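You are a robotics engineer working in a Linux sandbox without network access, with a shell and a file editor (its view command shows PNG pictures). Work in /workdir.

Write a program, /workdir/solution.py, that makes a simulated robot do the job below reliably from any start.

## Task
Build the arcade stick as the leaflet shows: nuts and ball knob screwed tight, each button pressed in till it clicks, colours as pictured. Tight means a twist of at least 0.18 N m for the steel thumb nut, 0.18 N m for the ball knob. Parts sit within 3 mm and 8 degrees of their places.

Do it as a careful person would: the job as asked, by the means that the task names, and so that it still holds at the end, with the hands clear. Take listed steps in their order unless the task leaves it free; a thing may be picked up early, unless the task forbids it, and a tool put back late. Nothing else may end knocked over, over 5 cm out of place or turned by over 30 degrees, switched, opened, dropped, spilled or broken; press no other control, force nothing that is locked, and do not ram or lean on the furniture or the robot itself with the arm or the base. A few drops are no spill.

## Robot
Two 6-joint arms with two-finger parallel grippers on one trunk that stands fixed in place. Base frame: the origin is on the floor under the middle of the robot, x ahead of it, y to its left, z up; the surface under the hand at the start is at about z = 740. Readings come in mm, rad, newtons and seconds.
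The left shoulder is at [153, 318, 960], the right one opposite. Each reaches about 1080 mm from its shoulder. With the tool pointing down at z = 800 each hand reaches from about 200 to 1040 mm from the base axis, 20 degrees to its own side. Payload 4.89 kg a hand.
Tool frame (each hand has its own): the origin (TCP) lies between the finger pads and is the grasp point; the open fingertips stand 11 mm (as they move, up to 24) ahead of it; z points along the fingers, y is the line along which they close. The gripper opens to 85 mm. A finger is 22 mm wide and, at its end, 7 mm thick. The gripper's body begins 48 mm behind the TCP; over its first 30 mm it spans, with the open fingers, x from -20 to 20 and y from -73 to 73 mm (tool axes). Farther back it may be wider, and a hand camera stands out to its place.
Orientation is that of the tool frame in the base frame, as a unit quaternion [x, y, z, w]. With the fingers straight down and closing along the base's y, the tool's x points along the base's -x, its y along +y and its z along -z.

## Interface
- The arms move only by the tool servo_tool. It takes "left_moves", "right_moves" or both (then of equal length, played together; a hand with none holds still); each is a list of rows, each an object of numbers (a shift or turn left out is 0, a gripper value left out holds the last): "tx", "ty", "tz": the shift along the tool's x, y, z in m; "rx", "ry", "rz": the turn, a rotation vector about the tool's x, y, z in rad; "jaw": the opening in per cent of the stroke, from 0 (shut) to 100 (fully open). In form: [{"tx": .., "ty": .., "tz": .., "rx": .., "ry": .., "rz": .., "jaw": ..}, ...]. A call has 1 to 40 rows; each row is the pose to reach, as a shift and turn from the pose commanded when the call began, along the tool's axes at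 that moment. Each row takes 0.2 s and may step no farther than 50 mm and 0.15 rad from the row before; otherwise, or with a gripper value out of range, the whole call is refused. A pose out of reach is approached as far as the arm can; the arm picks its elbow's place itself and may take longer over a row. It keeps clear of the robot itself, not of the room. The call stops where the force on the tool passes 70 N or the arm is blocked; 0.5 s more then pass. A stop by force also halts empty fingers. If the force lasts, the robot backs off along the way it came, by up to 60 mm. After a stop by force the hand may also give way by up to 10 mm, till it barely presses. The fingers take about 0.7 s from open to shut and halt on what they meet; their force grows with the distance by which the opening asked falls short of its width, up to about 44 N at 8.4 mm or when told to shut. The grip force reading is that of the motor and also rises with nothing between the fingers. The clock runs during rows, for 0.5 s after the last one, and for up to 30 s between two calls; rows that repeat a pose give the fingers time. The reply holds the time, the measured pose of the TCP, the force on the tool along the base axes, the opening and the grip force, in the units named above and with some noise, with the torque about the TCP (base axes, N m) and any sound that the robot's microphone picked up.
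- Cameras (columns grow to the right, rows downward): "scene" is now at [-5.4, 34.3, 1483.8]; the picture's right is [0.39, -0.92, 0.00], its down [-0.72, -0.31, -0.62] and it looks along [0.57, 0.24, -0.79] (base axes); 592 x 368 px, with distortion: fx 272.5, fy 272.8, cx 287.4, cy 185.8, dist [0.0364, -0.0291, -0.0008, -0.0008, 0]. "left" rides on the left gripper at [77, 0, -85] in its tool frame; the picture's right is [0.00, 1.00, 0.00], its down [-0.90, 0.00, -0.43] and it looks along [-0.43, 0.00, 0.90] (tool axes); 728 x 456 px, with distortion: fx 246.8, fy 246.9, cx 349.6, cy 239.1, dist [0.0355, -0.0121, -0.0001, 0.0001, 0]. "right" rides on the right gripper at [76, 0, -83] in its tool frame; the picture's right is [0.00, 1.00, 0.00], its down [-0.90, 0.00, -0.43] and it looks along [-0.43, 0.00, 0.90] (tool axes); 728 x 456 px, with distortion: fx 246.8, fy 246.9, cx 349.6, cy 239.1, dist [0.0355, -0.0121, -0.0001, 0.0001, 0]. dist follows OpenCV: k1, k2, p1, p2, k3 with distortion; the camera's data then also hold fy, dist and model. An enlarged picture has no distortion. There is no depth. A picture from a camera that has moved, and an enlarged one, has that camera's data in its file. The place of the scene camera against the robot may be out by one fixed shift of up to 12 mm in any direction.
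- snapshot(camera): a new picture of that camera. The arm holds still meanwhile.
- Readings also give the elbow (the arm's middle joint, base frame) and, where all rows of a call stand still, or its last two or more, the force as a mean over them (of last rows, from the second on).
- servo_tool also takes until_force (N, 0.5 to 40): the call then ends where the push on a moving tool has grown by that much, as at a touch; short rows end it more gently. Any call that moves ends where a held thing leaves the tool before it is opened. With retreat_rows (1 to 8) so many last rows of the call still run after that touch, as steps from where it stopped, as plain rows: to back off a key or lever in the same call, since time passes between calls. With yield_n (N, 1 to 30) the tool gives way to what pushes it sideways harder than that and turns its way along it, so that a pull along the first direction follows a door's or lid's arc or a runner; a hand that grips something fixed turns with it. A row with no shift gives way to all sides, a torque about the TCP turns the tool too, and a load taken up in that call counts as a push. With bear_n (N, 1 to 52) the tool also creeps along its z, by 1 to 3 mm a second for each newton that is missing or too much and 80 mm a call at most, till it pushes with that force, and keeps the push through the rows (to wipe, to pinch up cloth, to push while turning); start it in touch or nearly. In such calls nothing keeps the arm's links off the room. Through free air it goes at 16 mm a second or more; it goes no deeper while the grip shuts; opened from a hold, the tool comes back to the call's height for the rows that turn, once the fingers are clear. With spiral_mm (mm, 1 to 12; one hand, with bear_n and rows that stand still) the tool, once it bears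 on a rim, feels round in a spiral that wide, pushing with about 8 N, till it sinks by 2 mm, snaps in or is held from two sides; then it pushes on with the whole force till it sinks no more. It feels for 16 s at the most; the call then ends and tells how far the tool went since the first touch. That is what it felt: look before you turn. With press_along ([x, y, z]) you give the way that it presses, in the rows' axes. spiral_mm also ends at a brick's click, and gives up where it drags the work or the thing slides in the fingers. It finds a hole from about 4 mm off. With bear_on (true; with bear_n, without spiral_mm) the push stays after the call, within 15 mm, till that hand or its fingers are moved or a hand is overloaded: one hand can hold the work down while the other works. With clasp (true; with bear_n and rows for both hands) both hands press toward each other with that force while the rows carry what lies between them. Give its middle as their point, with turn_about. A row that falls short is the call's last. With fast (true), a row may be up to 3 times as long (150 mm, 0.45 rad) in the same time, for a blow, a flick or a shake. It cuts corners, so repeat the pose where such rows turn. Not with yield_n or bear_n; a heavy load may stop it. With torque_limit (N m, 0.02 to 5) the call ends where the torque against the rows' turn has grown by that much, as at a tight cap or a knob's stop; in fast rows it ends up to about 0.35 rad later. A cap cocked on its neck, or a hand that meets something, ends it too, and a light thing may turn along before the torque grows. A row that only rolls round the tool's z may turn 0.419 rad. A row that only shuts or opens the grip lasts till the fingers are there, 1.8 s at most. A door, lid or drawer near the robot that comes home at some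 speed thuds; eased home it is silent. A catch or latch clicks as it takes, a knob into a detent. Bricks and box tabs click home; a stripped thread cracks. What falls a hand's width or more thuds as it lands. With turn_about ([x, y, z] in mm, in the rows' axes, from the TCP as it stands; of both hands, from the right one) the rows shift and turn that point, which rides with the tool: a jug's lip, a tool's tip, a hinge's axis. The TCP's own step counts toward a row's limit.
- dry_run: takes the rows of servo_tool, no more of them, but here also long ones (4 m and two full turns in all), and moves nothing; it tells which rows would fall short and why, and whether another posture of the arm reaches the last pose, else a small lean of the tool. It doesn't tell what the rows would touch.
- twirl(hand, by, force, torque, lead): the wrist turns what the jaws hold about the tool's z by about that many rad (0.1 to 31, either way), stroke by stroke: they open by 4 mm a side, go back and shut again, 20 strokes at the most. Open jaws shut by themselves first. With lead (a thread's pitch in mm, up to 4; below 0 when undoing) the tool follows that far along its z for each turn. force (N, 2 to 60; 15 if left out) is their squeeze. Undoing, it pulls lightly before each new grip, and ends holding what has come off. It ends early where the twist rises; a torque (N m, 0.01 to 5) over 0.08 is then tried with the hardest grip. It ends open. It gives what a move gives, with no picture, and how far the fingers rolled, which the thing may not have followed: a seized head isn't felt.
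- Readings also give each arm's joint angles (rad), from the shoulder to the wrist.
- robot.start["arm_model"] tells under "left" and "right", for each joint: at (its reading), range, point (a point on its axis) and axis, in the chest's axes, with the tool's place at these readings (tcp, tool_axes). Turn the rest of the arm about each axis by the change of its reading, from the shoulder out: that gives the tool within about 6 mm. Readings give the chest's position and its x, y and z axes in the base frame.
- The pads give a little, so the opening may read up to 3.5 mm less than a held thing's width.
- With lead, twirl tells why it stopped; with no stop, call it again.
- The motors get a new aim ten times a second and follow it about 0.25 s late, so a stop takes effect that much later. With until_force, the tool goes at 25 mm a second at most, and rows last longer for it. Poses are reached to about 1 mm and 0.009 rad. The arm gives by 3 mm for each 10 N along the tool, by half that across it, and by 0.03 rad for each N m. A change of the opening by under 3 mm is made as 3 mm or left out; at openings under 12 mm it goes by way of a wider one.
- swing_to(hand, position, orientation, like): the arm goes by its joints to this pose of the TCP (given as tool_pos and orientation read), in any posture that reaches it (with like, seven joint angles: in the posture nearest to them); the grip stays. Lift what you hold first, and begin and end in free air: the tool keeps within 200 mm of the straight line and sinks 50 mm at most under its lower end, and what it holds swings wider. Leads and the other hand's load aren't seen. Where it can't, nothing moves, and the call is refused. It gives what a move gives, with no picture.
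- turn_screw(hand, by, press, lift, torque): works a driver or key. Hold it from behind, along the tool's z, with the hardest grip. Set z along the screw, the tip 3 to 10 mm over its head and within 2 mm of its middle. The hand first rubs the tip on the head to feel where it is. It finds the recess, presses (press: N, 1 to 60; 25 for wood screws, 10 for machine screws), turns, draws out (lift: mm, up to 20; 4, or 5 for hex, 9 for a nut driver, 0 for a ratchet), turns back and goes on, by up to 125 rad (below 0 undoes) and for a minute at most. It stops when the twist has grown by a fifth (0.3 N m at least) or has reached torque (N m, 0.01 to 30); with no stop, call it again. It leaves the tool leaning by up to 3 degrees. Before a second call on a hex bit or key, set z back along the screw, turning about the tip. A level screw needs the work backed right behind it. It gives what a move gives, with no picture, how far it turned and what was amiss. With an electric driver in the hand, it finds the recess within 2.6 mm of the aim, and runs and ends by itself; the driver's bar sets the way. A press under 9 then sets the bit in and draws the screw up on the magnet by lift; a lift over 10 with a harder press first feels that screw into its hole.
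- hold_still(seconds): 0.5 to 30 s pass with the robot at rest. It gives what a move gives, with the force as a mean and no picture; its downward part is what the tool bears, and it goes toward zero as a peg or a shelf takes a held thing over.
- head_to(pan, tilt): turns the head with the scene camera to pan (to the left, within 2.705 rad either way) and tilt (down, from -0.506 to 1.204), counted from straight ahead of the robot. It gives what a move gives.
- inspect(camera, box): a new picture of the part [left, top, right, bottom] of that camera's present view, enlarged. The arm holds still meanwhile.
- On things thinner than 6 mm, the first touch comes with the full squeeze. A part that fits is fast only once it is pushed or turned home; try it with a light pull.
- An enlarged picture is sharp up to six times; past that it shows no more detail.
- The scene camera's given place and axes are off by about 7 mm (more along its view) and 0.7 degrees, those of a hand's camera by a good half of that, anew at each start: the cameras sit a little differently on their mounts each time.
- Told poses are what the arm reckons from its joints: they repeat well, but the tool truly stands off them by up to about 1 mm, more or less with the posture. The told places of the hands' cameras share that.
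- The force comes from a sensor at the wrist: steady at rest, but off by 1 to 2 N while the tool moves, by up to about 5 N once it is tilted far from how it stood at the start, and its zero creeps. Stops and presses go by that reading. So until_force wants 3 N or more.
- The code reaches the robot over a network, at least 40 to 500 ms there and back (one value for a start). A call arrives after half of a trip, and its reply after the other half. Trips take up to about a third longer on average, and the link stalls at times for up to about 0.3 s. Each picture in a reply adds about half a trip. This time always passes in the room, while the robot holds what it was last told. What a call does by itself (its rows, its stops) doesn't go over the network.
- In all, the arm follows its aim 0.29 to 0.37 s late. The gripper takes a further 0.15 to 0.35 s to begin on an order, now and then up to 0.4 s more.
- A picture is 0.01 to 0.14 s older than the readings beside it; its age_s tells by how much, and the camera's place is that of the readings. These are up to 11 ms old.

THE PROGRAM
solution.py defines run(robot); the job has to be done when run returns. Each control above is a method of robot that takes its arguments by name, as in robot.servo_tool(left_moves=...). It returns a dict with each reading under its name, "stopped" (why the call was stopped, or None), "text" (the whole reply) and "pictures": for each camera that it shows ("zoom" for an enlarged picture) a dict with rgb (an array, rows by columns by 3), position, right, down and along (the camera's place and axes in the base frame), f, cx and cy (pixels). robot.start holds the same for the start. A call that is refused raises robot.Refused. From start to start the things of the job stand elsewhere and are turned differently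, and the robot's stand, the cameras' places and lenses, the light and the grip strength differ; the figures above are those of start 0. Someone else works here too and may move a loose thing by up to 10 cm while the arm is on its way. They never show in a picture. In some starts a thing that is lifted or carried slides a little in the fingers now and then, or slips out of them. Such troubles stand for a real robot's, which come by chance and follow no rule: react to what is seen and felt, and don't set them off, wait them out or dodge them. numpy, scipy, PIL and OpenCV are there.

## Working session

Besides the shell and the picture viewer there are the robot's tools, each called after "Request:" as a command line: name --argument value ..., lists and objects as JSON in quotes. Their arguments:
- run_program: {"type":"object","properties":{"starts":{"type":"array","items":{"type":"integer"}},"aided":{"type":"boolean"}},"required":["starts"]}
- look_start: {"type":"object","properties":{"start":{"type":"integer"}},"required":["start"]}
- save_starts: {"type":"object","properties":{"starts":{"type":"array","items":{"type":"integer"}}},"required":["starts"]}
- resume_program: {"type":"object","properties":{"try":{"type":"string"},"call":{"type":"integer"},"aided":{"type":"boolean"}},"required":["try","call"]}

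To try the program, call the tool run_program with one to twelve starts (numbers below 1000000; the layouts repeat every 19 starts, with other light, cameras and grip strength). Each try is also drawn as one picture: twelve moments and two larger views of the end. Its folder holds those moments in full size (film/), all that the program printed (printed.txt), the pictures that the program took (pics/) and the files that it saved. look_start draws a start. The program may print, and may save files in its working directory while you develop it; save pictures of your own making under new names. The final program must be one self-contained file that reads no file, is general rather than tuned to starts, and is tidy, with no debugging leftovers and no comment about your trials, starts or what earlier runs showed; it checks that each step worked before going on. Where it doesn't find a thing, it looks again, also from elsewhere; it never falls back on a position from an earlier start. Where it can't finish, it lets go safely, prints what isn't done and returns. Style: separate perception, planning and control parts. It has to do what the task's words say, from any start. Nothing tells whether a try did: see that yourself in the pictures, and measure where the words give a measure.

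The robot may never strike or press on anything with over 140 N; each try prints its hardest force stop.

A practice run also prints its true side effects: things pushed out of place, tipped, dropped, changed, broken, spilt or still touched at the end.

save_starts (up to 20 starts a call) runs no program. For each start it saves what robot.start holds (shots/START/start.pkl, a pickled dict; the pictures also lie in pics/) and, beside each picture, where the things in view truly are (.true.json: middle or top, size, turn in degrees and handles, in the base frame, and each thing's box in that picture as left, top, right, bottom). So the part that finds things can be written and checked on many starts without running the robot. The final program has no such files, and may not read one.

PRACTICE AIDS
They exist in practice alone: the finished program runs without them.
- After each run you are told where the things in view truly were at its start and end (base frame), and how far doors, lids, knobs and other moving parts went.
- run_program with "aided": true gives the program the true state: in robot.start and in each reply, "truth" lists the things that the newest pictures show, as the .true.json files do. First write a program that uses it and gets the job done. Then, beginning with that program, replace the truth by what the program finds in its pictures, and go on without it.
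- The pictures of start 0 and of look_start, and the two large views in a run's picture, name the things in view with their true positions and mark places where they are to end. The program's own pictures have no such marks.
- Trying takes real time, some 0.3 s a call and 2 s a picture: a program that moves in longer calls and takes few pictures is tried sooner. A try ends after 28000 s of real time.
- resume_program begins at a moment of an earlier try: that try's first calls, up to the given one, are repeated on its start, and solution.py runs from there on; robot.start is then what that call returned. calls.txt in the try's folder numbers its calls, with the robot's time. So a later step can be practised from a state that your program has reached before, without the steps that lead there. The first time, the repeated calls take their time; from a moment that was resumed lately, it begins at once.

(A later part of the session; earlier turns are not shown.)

```bash
cd /workdir && ls && wc -l src/* devsrc/* && cat build.sh
```

```text
__pycache__
build.sh
dev.py
devsrc
exp
fake.py
mont.py
pics
runs
shots
solution.py
src
start0
tmp
tools_truth.py
  122 src/00_head.py
  255 src/10_shapes.py
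  166 src/20_fit.py
   97 src/24_layout.py
  336 src/26_parts.py
  301 src/30_plan.py
   93 src/40_arm.py
   78 src/50_job.py
   28 devsrc/collect.py
   29 devsrc/record.py
 1505 total
#!/bin/bash
# ./build.sh [dev files...]  -> solution.py
cd /workdir; cat src/*.py > solution.py; for f in "$@"; do cat devsrc/$f.py >> solution.py; done; python3 -m py_compile solution.py && wc -l solution.py
```

```bash
cd /workdir && cat src/00_head.py src/10_shapes.py
```

```text
"""Builds the arcade stick that the leaflet shows.

Lengths are in mm, angles in rad, poses are 4x4 matrices in the robot's base frame.
The file has five parts: geometry helpers, the product, perception, planning and control, and the job itself.
"""
import copy
from dataclasses import dataclass

import cv2
import numpy as np
from scipy.optimize import least_squares
from scipy.spatial import cKDTree
from scipy.spatial.transform import Rotation

# ======================================================================================================================
# Geometry helpers
# ======================================================================================================================

EX, EY, UP = np.eye(3)
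DEG = np.pi / 180


class Trouble(Exception):
    """A step did not go as planned."""


def unit(v):
    v = np.asarray(v, float)
    return v / np.maximum(np.linalg.norm(v, axis=-1, keepdims=True), 1e-12)


def norm(v):
    return np.sqrt(np.einsum("...i,...i", v, v))


def angle(a, b):
    return float(np.arccos(np.clip(unit(a) @ unit(b), -1, 1)))


def turn(rotvec):
    return Rotation.from_rotvec(np.array(rotvec, float)).as_matrix()


def rotvec_of(matrix):
    return Rotation.from_matrix(matrix[:3, :3]).as_rotvec()


def pose(position=(0, 0, 0), rotation=np.eye(3)):
    result = np.eye(4)
    result[:3, :3], result[:3, 3] = rotation, position
    return result


def inverse(frame):
    return pose(-frame[:3, 3] @ frame[:3, :3], frame[:3, :3].T)


def apply(frame, points):
    return np.asarray(points, float) @ frame[:3, :3].T + frame[:3, 3]


def shifted(frame, shift):
    """The pose moved by a shift given in the base frame."""
    return pose(frame[:3, 3] + shift, frame[:3, :3])


def along(frame, distance):
    """The pose moved along its own z axis."""
    return shifted(frame, frame[:3, 2] * distance)


def turned_about(frame, rotvec, point):
    rotation = turn(rotvec)
    return pose(point + rotation @ (frame[:3, 3] - point), rotation @ frame[:3, :3])


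def swing(a, b):
    """Rotation vector of the shortest turn from direction a to direction b."""
    axis = np.cross(a, b)
    if norm(axis) < 1e-9:
        axis = np.cross(a, EX if abs(a[0]) < 0.9 else EY)
    return unit(axis) * angle(a, b)


def heading(yaw, tilt=np.pi / 2):
    """The direction that leans by tilt from the vertical towards yaw."""
    return np.array([np.sin(tilt) * np.cos(yaw), np.sin(tilt) * np.sin(yaw), np.cos(tilt)])


def yaw_of(frame):
    return float(np.arctan2(frame[1, 0], frame[0, 0]))


def level(position, yaw=0.0):
    return pose(position, turn(UP * yaw))


def wrapped(radians):
    return (radians + np.pi) % (2 * np.pi) - np.pi


def box_surface(low, high, spacing):
    """Points spread over the faces of an axis-parallel box."""
    ticks = [np.linspace(a, b, int(np.ceil((b - a) / spacing)) + 1) for a, b in zip(low, high)]
    grid = np.stack(np.meshgrid(*ticks), -1).reshape(-1, 3)
    return grid[(np.isclose(grid, low) | np.isclose(grid, high)).any(1)]


def box_distance(points, low, high):
    gap = np.maximum(np.asarray(low) - points, points - np.asarray(high))
    return norm(np.maximum(gap, 0)) + np.minimum(gap.max(-1), 0)


def behind_box(points, eye, low, high):
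    """Which points are hidden from the eye by an axis-parallel box."""
    ray = eye - points
    ray[np.abs(ray) < 1e-9] = 1e-9
    a, b = (np.asarray(low) - points) / ray, (np.asarray(high) - points) / ray
    enter, leave = np.minimum(a, b).max(1), np.maximum(a, b).min(1)
    return (enter < leave) & (leave > 0) & (enter < 1)


# ======================================================================================================================
# The product: shapes of the parts and their places
# ======================================================================================================================

def circle(radius, centre, count=32):
    """Points and tangents of a level circle."""
    a = (np.arange(count) + 0.5) * 2 * np.pi / count
    radial = np.stack([np.cos(a), np.sin(a), 0 * a], 1)
    return radial * radius + centre, np.cross(UP, radial)


def segment(start, end, spacing):
    count = max(1, int(round(norm(end - start) / spacing)))
    share = (np.arange(count)[:, None] + 0.5) / count
    return start + share * (end - start), np.tile(unit(end - start), (count, 1))


def rectangle(half_x, half_y, centre, spacing):
    corners = np.array([[-half_x, -half_y, 0], [half_x, -half_y, 0], [half_x, half_y, 0], [-half_x, half_y, 0]], float) + centre
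    return joined([segment(corners[i], corners[(i + 1) % 4], spacing) for i in range(4)])


def joined(curves):
    return np.vstack([c[0] for c in curves]), np.vstack([c[1] for c in curves])


class Turned:
    """A solid of revolution, given by its (radius, height) profile from the foot up, and the circles that show as edges."""

    RAY_STEPS = np.array([0.7, 1.4, 2.2, 3.2, 4.5, 6, 8, 10.5, 13, 16, 19, 22, 25, 28, 32])

    def __init__(self, profile, edges, bore=0.0, spacing=2.0):
        self.profile = np.array(profile, float)
        self.radius, self.height, self.bore, self.spacing = self.profile[:, 0].max(), self.profile[-1, 1], bore, spacing
        self.middle = np.array([0, 0, self.height / 2])
        self.edges = joined([circle(r, [0, 0, z], max(12, int(2 * np.pi * r / spacing))) for r, z in edges])
        self.discs = [(max(r0, r1), z0, z1) for (r0, z0), (r1, z1) in zip(self.profile[:-1], self.profile[1:]) if z1 > z0]
        rings = [circle(r, [0, 0, z], 16)[0] for r, z in self.profile]
        self.pieces = [np.vstack(pair) for pair in zip(rings[:-1], rings[1:])]
        self.hull = np.vstack(rings)

    def distance(self, points):
        section = np.stack([np.hypot(points[..., 0], points[..., 1]), points[..., 2]], -1)
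        return np.min([box_distance(section, (-r, z0), (r, z1)) for r, z0, z1 in self.discs], 0)

    def hides(self, points, eye):
        """Which points on the solid's own surface are hidden from the eye."""
        samples = points[:, None] + unit(eye - points)[:, None] * self.RAY_STEPS[:, None]
        r, z = np.hypot(samples[..., 0], samples[..., 1]), samples[..., 2]
        wall = np.interp(z, self.profile[:, 1] + np.arange(len(self.profile)) * 1e-4, self.profile[:, 0])
        return ((z > 0.05) & (z < self.height - 0.05) & (r < wall - 0.05) & (r > self.bore + 0.05)).any(1)

    def flanks(self, eye):
        """The lines along which the view grazes the side walls."""
        lines, distance, bearing = [], max(np.hypot(eye[0], eye[1]), 1e-6), np.arctan2(eye[1], eye[0])
        for (r0, z0), (r1, z1) in zip(self.profile[:-1], self.profile[1:]):
            if z1 - z0 < self.spacing:
                continue
            cosine = (r0 + (r1 - r0) * (eye[2] - z0) / (z1 - z0)) / distance
            if abs(cosine) < 0.7:
                for side in (-1, 1):
                    radial = heading(bearing + side * np.arccos(cosine))
                    lines.append(segment(radial * r0 + UP * z0, radial * r1 + UP * z1, self.spacing))
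        return lines

    def outline(self, eye):
        points, tangents = joined([self.edges] + self.flanks(eye))
        seen = ~self.hides(points, eye)
        return points[seen], tangents[seen]


class Ball(Turned):
    """A sphere with a flat foot and a threaded hole in it."""

    def __init__(self, radius, height, hole):
        z = height * (1 - np.cos(np.linspace(0, np.pi, 12))) / 2
        super().__init__(np.stack([np.sqrt(np.maximum(radius ** 2 - (z - height + radius) ** 2, 0)), z], 1), [(hole, 0)])
        self.radius, self.hole, self.middle = radius, hole, np.array([0, 0, height - radius])
        self.pieces = [self.hull]

    def distance(self, points):
        return np.maximum(norm(points - self.middle) - self.radius, -points[..., 2])

    def outline(self, eye):
        depth = self.radius ** 2 / norm(eye - self.middle)
        points, tangents = circle(np.sqrt(self.radius ** 2 - depth ** 2), [0, 0, depth], 64)
        rotation = turn(swing(UP, unit(eye - self.middle)))
        points, tangents = points @ rotation.T + self.middle, tangents @ rotation.T
        round_part = points[:, 2] > 0
        curves = [(points[round_part], tangents[round_part])]
        if -unit(eye)[2] > 0.25:
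            curves.append(self.edges)
        return joined(curves)


class LeverUnit:
    """A switch box under a plate with two stud holes, and the shaft on top. The plate's long side runs along y."""

    BOX, BOX_HEIGHT, HALF_WIDTH, HALF_LENGTH, PLATE_TOP, HOLE_PITCH, HOLE = 21.5, 28.0, 27.0, 60.0, 32.0, 46.0, 3.6
    shaft = Turned([(4.9, 0), (4.9, 30), (3, 30), (3, 39), (2.2, 40)], [(4.9, 0), (4.9, 30), (2.2, 40)])
    height = PLATE_TOP + shaft.height
    radius = float(np.hypot(HALF_WIDTH, HALF_LENGTH))
    middle = np.array([0, 0, PLATE_TOP - 2])

    def __init__(self):
        self.top = UP * self.PLATE_TOP
        holes = [circle(self.HOLE, self.top + side * self.HOLE_PITCH * EY, 16) for side in (-1, 1)]
        self.edges = joined([rectangle(self.HALF_WIDTH, self.HALF_LENGTH, self.top, 4),
                             rectangle(self.HALF_WIDTH, self.HALF_LENGTH, UP * self.BOX_HEIGHT, 8)] + holes)
        self.plate = np.array([[-self.HALF_WIDTH, -self.HALF_LENGTH, self.BOX_HEIGHT], [self.HALF_WIDTH, self.HALF_LENGTH, self.PLATE_TOP]])
        self.box = np.array([[-self.BOX, -self.BOX, 0], [self.BOX, self.BOX, self.BOX_HEIGHT]])
        self.pieces = [box_surface(*self.plate, 15), box_surface(*self.box, 15), self.shaft.hull + self.top]
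        self.hull = np.vstack(self.pieces)

    def distance(self, points):
        return np.min([box_distance(points, *self.plate), box_distance(points, *self.box), self.shaft.distance(points - self.top)], 0)

    def outline(self, eye):
        shaft_points, shaft_tangents = self.shaft.outline(eye - self.top)
        points, tangents = joined([self.edges, (shaft_points + self.top, shaft_tangents)])
        seen = ~behind_box(points, eye, self.plate[0] + 0.1, self.plate[1] - 0.1)
        return points[seen], tangents[seen]


class Slab:
    """A box whose top face lies at z = 0, with the edges that show on that face."""

    middle = np.zeros(3)

    def __init__(self, half_x, half_y, depth, edges):
        self.box, self.edges = np.array([[-half_x, -half_y, -depth], [half_x, half_y, 0]], float), joined(edges)
        self.radius, self.height = float(np.hypot(half_x, half_y)), depth
        self.hull = box_surface(*self.box, 1000)
        self.pieces = [self.hull]

    def distance(self, points):
        return box_distance(points, *self.box)

    def outline(self, eye):
        return self.edges


class Board(Slab):
    """A slab whose sides show as well."""

    def outline(self, eye):
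        points, tangents = self.edges
        foot = points - UP * self.height
        seen = (np.cross(tangents, UP) * (eye - foot)).sum(1) > 0.25 * norm(eye - foot)
        return joined([self.edges, (foot[seen], tangents[seen])])


def button_shape(rim):
    body, cap = rim - 1.9, rim - 4.25
    return Turned([(body - 1.5, 0), (body, 1.5), (body, 20.2), (rim, 20.2), (rim, 22.4), (rim - 1.3, 23.5), (cap, 23.5), (cap, 27.2),
                   (cap - 2, 28.5), (0, 29)],
                  [(body, 1.5), (rim, 20.2), (rim, 22.4), (cap, 23.5), (cap, 27.2)])


@dataclass(eq=False)
class Hold:
    """Where the fingers close on a part: its width there, the height over its foot, and how far the tips reach past."""
    width: float
    height: float
    depth: float


@dataclass(eq=False)
class Kind:
    """A kind of part. The first of its holds is the one to fit it by."""
    name: str
    shape: object
    colour: str
    holds: tuple = ()


def button(colour, rim):
    return Kind(f"{colour} button", button_shape(rim), colour, (Hold(2 * rim, 21.4, 7), Hold(2 * rim - 3.8, 7, 5)))


LEVER = Kind("lever unit", LeverUnit(), "steel", (Hold(9.8, 50, 12),))
NUT = Kind("thumb nut", Turned([(8, 0), (8, 4), (12.5, 4), (12.5, 14.7)], [(12.5, 4), (12.5, 14.7), (3.5, 14.7), (3.5, 0), (8, 0)], 3.5, 1.1),
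           "steel", (Hold(25.5, 9.5, 4.5),))
SLEEVE = Kind("shaft sleeve", Turned([(7.3, 0), (7.3, 29.3)], [(7.3, 0), (7.3, 29.3), (5, 29.3), (5, 0)], 5, 1.3), "black", (Hold(14.7, 20, 6),))
WASHER = Kind("dust washer", Turned([(19.9, 0), (19.9, 2.9)], [(19.9, 0), (19.9, 2.9), (8, 2.9), (8, 0)], 8), "black", (Hold(40, 1.5, 4),))
BALL = Kind("ball knob", Ball(17.4, 32.1, 3.0), "red", (Hold(34.6, 14.7, 8),))
WHITE = button("white", 13.6)
BLUE, RED, YELLOW, GREEN = (button(colour, 16.6) for colour in ("blue", "red", "yellow", "green"))
STAND = Kind("washer stand", Turned([(12, 0), (12, 12), (5, 12), (5, 17)], [(12, 12)]), "wood")
UNKNOWN = Kind("something", Turned([(17, 0), (17, 32)], [(17, 32)]), "any")
BUTTONS = (WHITE, BLUE, RED, YELLOW, GREEN)
KINDS = (LEVER, NUT, SLEEVE, WASHER, BALL) + BUTTONS


@dataclass(eq=False)
class Place:
    """Where the foot of a part belongs, in the panel's frame: x runs from the stick to the buttons, z = 0 is the panel's face.

    On its way down the part meets its hole or pin with its foot at the height entry, and is caught by it below the height caught.
    """
    kind: Kind
    x: float
    y: float
    z: float
    entry: float
    caught: float

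    @property
    def frame(self):
        return pose((self.x, self.y, self.z))


STICK, WINDOW, STUD_HEIGHT, PLATE_TOP, BUTTON_SEAT = (-92.0, -5.0), 22.5, 17.0, 4.2, -20.0
STUDS = [(STICK[0], STICK[1] + side * LeverUnit.HOLE_PITCH) for side in (-1, 1)]
SHAFT_TOP = PLATE_TOP + LeverUnit.shaft.height
LEAFLET = ([Place(LEVER, *STICK, PLATE_TOP - LeverUnit.PLATE_TOP, 0, -25)]
           + [Place(NUT, *stud, PLATE_TOP, STUD_HEIGHT, STUD_HEIGHT - 3.5) for stud in STUDS]
           + [Place(SLEEVE, *STICK, PLATE_TOP, SHAFT_TOP, 15), Place(WASHER, *STICK, PLATE_TOP, SHAFT_TOP, 22),
              Place(BALL, *STICK, PLATE_TOP + 29.5, SHAFT_TOP, SHAFT_TOP - 2.8)]
           + [Place(kind, x, y, BUTTON_SEAT, 0, -4) for kind, x, y in (
               (WHITE, 37, 66), (WHITE, 78, 66), (WHITE, 119, 66),
               (BLUE, -4, 4), (RED, 37, 16), (YELLOW, 78, 16), (GREEN, 119, 10),
               (GREEN, -8, -42), (YELLOW, 33, -30), (RED, 74, -30), (BLUE, 115, -36))])
HOLES = [(place.x, place.y, place.kind.shape.radius - 1.6) for place in LEAFLET if place.kind in BUTTONS]
CASE = Slab(150, 96, 49, [rectangle(148, 94, [0, 0, 0], 5), rectangle(WINDOW, WINDOW, [*STICK, 0], 3)]
            + [circle(r, [x, y, 0], 24) for x, y, r in HOLES])
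STUD = Turned([(3, 0), (3, STUD_HEIGHT)], [(3, 0)])
BOARD = Board(148.5, 398.7, 12, [rectangle(148.5, 398.7, [0, 0, 0], 6)])
SHEET = Slab(150, 210, 1, [rectangle(150, 210, [0, 0, 0], 6)])
SHEET_ON_FOOT = pose(rotation=turn(-60 * DEG * EY)) @ pose(SHEET.box[1, 0] * EX)
TABLE_Z, STAND_TOP = 740.0, 12.0
BOARD_Z = TABLE_Z + BOARD.height


@dataclass(eq=False)
class Thing:
    """A part that was seen: its pose, how well its shape matched the picture, and how far to trust that."""
    kind: Kind
    frame: np.ndarray
    score: float = 0.0
    evidence: float = 0.0
    trust: float = 0.0

    @property
    def middle(self):
        return apply(self.frame, self.kind.shape.middle)

    @property
    def tilt(self):
        return angle(self.frame[:3, 2], UP)

    def distance(self, points):
        return self.kind.shape.distance(apply(inverse(self.frame), points))
```

```bash
cd /workdir && cat src/20_fit.py src/24_layout.py
```

```text
# ======================================================================================================================
# Perception: pictures and the fitting of shapes to their edges
# ======================================================================================================================

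def fingertip(opening):
    """How far the fingertips stand ahead of the TCP."""
    return float(np.interp(opening, [0, 20, 30, 45, 60, 85], [24.2, 24.2, 23.6, 22, 19, 11]))


def finger_boxes(opening):
    """The pads, finger backs and knuckles as boxes in the tool frame."""
    tip, half = fingertip(opening), opening / 2
    boxes = []
    for width, inner, outer, back, front in ((11, 0, 7.3, 37.5, 0), (7.5, 7, 13.5, 38, 6), (14, 0, 33, 58, 37)):
        boxes.append(([-width, half + inner, tip - back], [width, half + outer, tip - front]))
        boxes.append(([-width, -half - outer, tip - back], [width, -half - inner, tip - front]))
    return boxes


def told_camera(picture):
    u, _, vt = np.linalg.svd(np.stack([picture["right"], picture["down"], picture["along"]], 1))
    return pose(picture["position"], u @ vt)


class View:
    """An undistorted picture of a hand camera, with the poses of camera and tool."""

    def __init__(self, picture, mount, fix, opening):
        self.told = told_camera(picture)
        self.tool, self.camera, self.opening = self.told @ inverse(mount), self.told @ fix, opening
        self.rgb, self.f, self.centre = picture["rgb"], float(picture["f"]), np.array([picture["cx"], picture["cy"]], float)
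        self.size = np.array(self.rgb.shape[1::-1])
        self.tensors, self.screens, self.blind = {}, [], np.zeros(self.rgb.shape[:2], bool)

    @property
    def eye(self):
        return self.camera[:3, 3]

    def project(self, points):
        local = (points - self.eye) @ self.camera[:3, :3]
        return local[..., :2] / np.maximum(local[..., 2:], 1e-3) * self.f + self.centre

    def ray(self, pixels):
        flat = (np.asarray(pixels, float) - self.centre) / self.f
        return unit(np.concatenate([flat, np.ones_like(flat[..., :1])], -1) @ self.camera[:3, :3].T)

    def on_level(self, pixels, z):
        ray = self.ray(pixels)
        return self.eye + ray * ((z - self.eye[2]) / np.minimum(ray[..., 2:], -1e-3))

    def pixel_size(self, point):
        return float((point - self.eye) @ self.camera[:3, 2]) / self.f

    def shows(self, points, margin=3):
        """Which points lie inside the picture and are not hidden: by the fingers, a screen (a pose and a box) or a blind spot."""
        pixels = self.project(points)
        seen = ((pixels > margin) & (pixels < self.size - 1 - margin)).all(1)
        seen[seen] = ~self.blind[pixels[seen, 1].astype(int), pixels[seen, 0].astype(int)]
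        low = np.flatnonzero(seen & (pixels[:, 1] > self.centre[1]))
        if len(low):
            to_tool = inverse(self.tool)
            local, eye = apply(to_tool, points[low]), apply(to_tool, self.eye)
            hidden = [behind_box(local, eye, np.add(a, -0.4), np.add(b, 0.4)) for a, b in finger_boxes(self.opening)]
            seen[low] = ~np.any(hidden, 0) & (pixels[low, 1] < self.centre[1] + 0.45 * self.f)
        for frame, box in self.screens:
            to_box = inverse(frame)
            seen &= ~behind_box(apply(to_box, points), apply(to_box, self.eye), *box)
        return seen

    def silhouette(self, pieces, grow=0.0):
        """A mask of the pixels that convex sets of points cover, grown by some mm."""
        mask = np.zeros(self.rgb.shape[:2], np.uint8)
        for points in pieces:
            points = points[(points - self.eye) @ self.camera[:3, 2] > 15]
            if len(points) > 2:
                corners = cv2.convexHull(np.round(self.project(points)).astype(np.int32))
                cv2.fillConvexPoly(mask, corners, 1)
                if grow:
                    cv2.polylines(mask, [corners], True, 1, int(2 * grow / self.pixel_size(points.mean(0))) + 1)
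        return mask > 0

    def covered_by(self, shape, frame, grow=0.0):
        return self.silhouette([apply(frame, piece) for piece in shape.pieces], grow)

    def tensor(self, blur):
        """The structure tensor of the colour gradient, and the gradient of the grain, at a blur given in pixels."""
        blur = float(2 ** (np.round(2 * np.log2(np.clip(blur, 1.0, 6))) / 2))
        if blur not in self.tensors:
            image = cv2.GaussianBlur(np.sqrt(self.rgb.astype(np.float32) + 8), (0, 0), blur)
            gx, gy = (cv2.Sobel(image, cv2.CV_32F, dx, 1 - dx, scale=blur / 8) for dx in (1, 0))
            tensor = np.dstack([(gx * gx).sum(2), (gx * gy).sum(2), (gy * gy).sum(2)])
            self.tensors[blur] = tensor, float(np.median(np.sqrt(tensor[::4, ::4, 0] + tensor[::4, ::4, 2])))
        return self.tensors[blur]

    def edge_profiles(self, points, tangents, offsets, blur):
        """For each point of an outline: the way across it, and the strength of like-running edges at offsets that way."""
        across = unit(np.cross(tangents, points - self.eye))
        pixels = self.project(points[:, None] + across[:, None] * offsets[:, None]).astype(np.float32)
        tensor, grain = self.tensor(blur)
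        j = cv2.remap(tensor, pixels[..., 0], pixels[..., 1], cv2.INTER_LINEAR)
        way = unit(self.project(points + 0.1 * tangents) - self.project(points))
        c, s = way[:, :1], way[:, 1:]
        lengthwise = np.maximum(j[..., 0] * c * c + 2 * j[..., 1] * c * s + j[..., 2] * s * s, 0)
        crosswise = np.maximum(j[..., 0] + j[..., 2] - lengthwise, 0)
        return across, np.maximum(np.sqrt(crosswise) - 1.3 * np.sqrt(lengthwise), 0) / (1.5 * grain + 0.04)


def visible_outline(shape, frame, view):
    points, tangents = shape.outline(apply(inverse(frame), view.eye))
    points, tangents = apply(frame, points), tangents @ frame[:3, :3].T
    seen = view.shows(points)
    return points[seen], tangents[seen]


def match_edges(shape, frame, view, reach):
    """Outline points, the way across the outline, the offset of the likeliest edge within reach, and trust in it."""
    points, tangents = visible_outline(shape, frame, view)
    if len(points) < 4:
        return np.zeros((0, 3)), np.zeros((0, 3)), np.zeros(0), np.zeros(0)
    pixel = view.pixel_size(points.mean(0))
    reach = max(reach, 2 * pixel)
    offsets = np.linspace(-reach, reach, 21)
    across, strength = view.edge_profiles(points, tangents, offsets, max(reach / 7, 0.16) / pixel)
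    before, middle, after = strength[:, :-2], strength[:, 1:-1], strength[:, 2:]
    merit = ((middle >= before) & (middle > after)) * middle / (middle + 2) * np.exp(-(offsets[1:-1] / reach) ** 2 * 1.5)
    rows, best = np.arange(len(points)), merit.argmax(1)
    a, b, c = before[rows, best], middle[rows, best], after[rows, best]
    offset = offsets[best + 1] + (offsets[1] - offsets[0]) * np.clip(0.5 * (a - c) / (a - 2 * b + c - 1e-9), -0.5, 0.5)
    return points, across, offset, (merit[rows, best] > 0) * b * b / (b * b + 1)


def support_of(shape, frame, views, slack=0.35):
    """How much of the outline lies on edges of the pictures, from 0 to 1."""
    scores = []
    for view in views:
        points, _, offset, trust = match_edges(shape, frame, view, 2.5 * slack)
        if len(points):
            scores.append(trust * np.exp(-0.5 * (offset / max(slack, 0.8 * view.pixel_size(points.mean(0)))) ** 2))
    return float(np.concatenate(scores).mean()) if scores else 0.0


def fit(shape, frame, views, reaches=(3, 2, 1.2, 0.7), shift_spread=(20, 20, 20), turn_spread=(0.5, 0.5, 0.5), axes=np.eye(3)):
    """Moves a shape till its outline lies on the pictures' edges.

    The spreads tell how far, along and about the given axes, the shape may be from its first pose.
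    """
    first, centre = frame, apply(frame, shape.middle)
    stiffness = np.zeros((6, 6))
    stiffness[:3, :3] = axes @ np.diag(1 / np.square(shift_spread)) @ axes.T
    stiffness[3:, 3:] = axes @ np.diag(1 / np.square(turn_spread)) @ axes.T
    for reach in reaches:
        for _ in range(2):
            points, across, offset, trust = (np.concatenate(c) for c in zip(*[match_edges(shape, frame, v, reach) for v in views]))
            if len(points) < 10:
                return frame
            middle = apply(frame, shape.middle)
            slope = np.hstack([across, np.cross(points - middle, across)])
            drift = np.concatenate([middle - centre, rotvec_of(frame @ inverse(first))])
            step = np.zeros(6)
            for tolerance in (0.6, 0.35, 0.25):
                weight = trust / (1 + ((offset - slope @ step) / (tolerance * reach)) ** 2) ** 2 / (0.6 * reach) ** 2
                step = np.linalg.solve(slope.T * weight @ slope + stiffness, slope.T @ (weight * offset) - stiffness @ drift)
            frame = shifted(turned_about(frame, step[3:], middle), step[:3])
    return frame


# ======================================================================================================================
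# Perception: the board, the case, and the camera's place on the hand
# ======================================================================================================================

def plan_view(view, z, cell):
    """The picture as seen from straight above on a level plane: the plane's points, their colours, and which of them show."""
    x, y = np.meshgrid(np.arange(100, 1150, cell), np.arange(-400, 1150, cell), indexing="ij")
    points = np.stack([x, y, np.full(x.shape, z)], -1).astype(float)
    pixels = view.project(points).astype(np.float32)
    image = cv2.GaussianBlur(view.rgb.astype(np.float32), (0, 0), 0.3 * cell * view.f / (view.eye[2] - z) + 0.3)
    colours = cv2.remap(image, pixels[..., 0], pixels[..., 1], cv2.INTER_LINEAR, borderMode=cv2.BORDER_REPLICATE)
    return points, colours + 4, view.shows(points.reshape(-1, 3)).reshape(x.shape)


def match_pattern(view, z, cue, inside, reach, yaws, band, cell=4):
    """Finds the level pose of a flat pattern whose inside stands out by a cue. Gives the pose and its merit from 0 to 1."""
    points, colours, shown = plan_view(view, z, cell)
    values, weight = cue(colours) * shown, shown.astype(np.float32)
    window = (3 * band // cell,) * 2
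    surround = cv2.blur(values, window) / np.maximum(cv2.blur(weight, window), 1e-3)
    half = int((reach + band) / cell)
    contrast = np.pad(np.tanh((values - surround) / 0.08) * weight, half)
    ticks = np.arange(-half, half + 1) * cell
    grid = np.stack(np.meshgrid(ticks, ticks, [0.0], indexing="ij"), -1)[:, :, 0]
    best = (-1.0, None)
    for yaw in yaws:
        depth = inside(grid @ turn(UP * yaw))
        template = (np.tanh(depth / cell) * (abs(depth) < band)).astype(np.float32)
        halves = [template * (side * (grid @ heading(yaw)) > 0) for side in (-1, 1)]
        merits = [cv2.matchTemplate(contrast.astype(np.float32), part, cv2.TM_CCORR) / abs(part).sum() for part in halves]
        merit = 0.5 * np.min(merits, 0) + 0.5 * np.mean(merits, 0)
        index = np.unravel_index(merit.argmax(), merit.shape)
        if merit[index] > best[0]:
            best = (float(merit[index]), level(points[index], yaw))
    return best[::-1]


def inside_panel(points):
    flat = points[..., :2]
    holes = [norm(flat - (x, y)) - r for x, y, r in HOLES]
    return np.min([-box_distance(flat, *CASE.box[:, :2]) - 2, box_distance(flat - STICK, -WINDOW, WINDOW)] + holes, 0)


def find_board(view):
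    """The grey board on the blue mat, or None."""
    frame, merit = match_pattern(view, BOARD_Z, lambda rgb: np.log(rgb[..., 0] / rgb[..., 2]),
                                 lambda points: -box_distance(points[..., :2], *BOARD.box[:, :2]), BOARD.radius, np.arange(-6, 6.1, 1) * DEG, 24)
    return frame if merit > 0.2 else None


def find_case(view):
    """The white panel with its dark holes, or None."""
    frame, merit = match_pattern(view, BOARD_Z + CASE.height - 3, lambda rgb: np.log(rgb.min(-1)) / 2, inside_panel, CASE.radius,
                                 np.arange(0, 360, 4) * DEG, 12)
    if merit < 0.35:
        return None
    return fit(CASE, frame, [view], (14, 10, 7, 4, 3), (10, 10, 4), (0.04, 0.04, 0.1))


def calibrate(views, case):
    """From several pictures of the panel: the camera's offset from its told place, and the case's pose."""
    sightings = []
    for view in views:
        frame = fit(CASE, case, [view], (9, 6, 4, 2.5, 1.5, 1, 0.7), (10, 10, 10), (0.1, 0.1, 0.1))
        points, _, offset, trust = match_edges(CASE, frame, view, 1.0)
        points = points[(trust > 0.5) & (abs(offset) < 0.4)]
        if len(points) > 120:
            sightings.append((view, apply(inverse(frame), points), (view.project(points) - view.centre) / view.f))
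    if len(sightings) < 4:
        raise Trouble("the panel was not seen well enough")

    def unpack(x):
        return pose(x[:3], turn(x[3:6] / 200)), case @ pose(x[6:9], turn(x[9:] / 200))

    def misses(x):
        fix, frame = unpack(x)
        local = [apply(inverse(view.told @ fix) @ frame, points) for view, points, _ in sightings]
        return np.concatenate([(p[:, :2] - seen * p[:, 2:]).ravel() for p, (_, _, seen) in zip(local, sightings)] + [0.2 * x[:6]])

    result = least_squares(misses, np.zeros(12), loss="soft_l1", f_scale=0.5)
    if np.median(abs(result.fun)) > 0.6:
        raise Trouble("the pictures of the panel do not agree")
    return unpack(result.x)


def find_leaflet(views, expected):
    """The pose of the foot of the leaflet, which leans behind the board, or None."""
    sheets = [fit(SHEET, expected @ pose(EY * y) @ SHEET_ON_FOOT, views, (14, 9, 6, 4, 2.5), (15, 15, 0.05), (1e-3, 1e-3, 0.05))
              for y in range(-105, 106, 15)]
    supports = [support_of(SHEET, sheet, views, 0.7) for sheet in sheets]
    return sheets[np.argmax(supports)] @ inverse(SHEET_ON_FOOT) if max(supports) > 0.55 else None


def refine_board(views, board):
    return fit(BOARD, board, views, (20, 12, 7, 4, 2.5, 1.5), (20, 20, 0.05), (1e-3, 1e-3, 0.03))
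```

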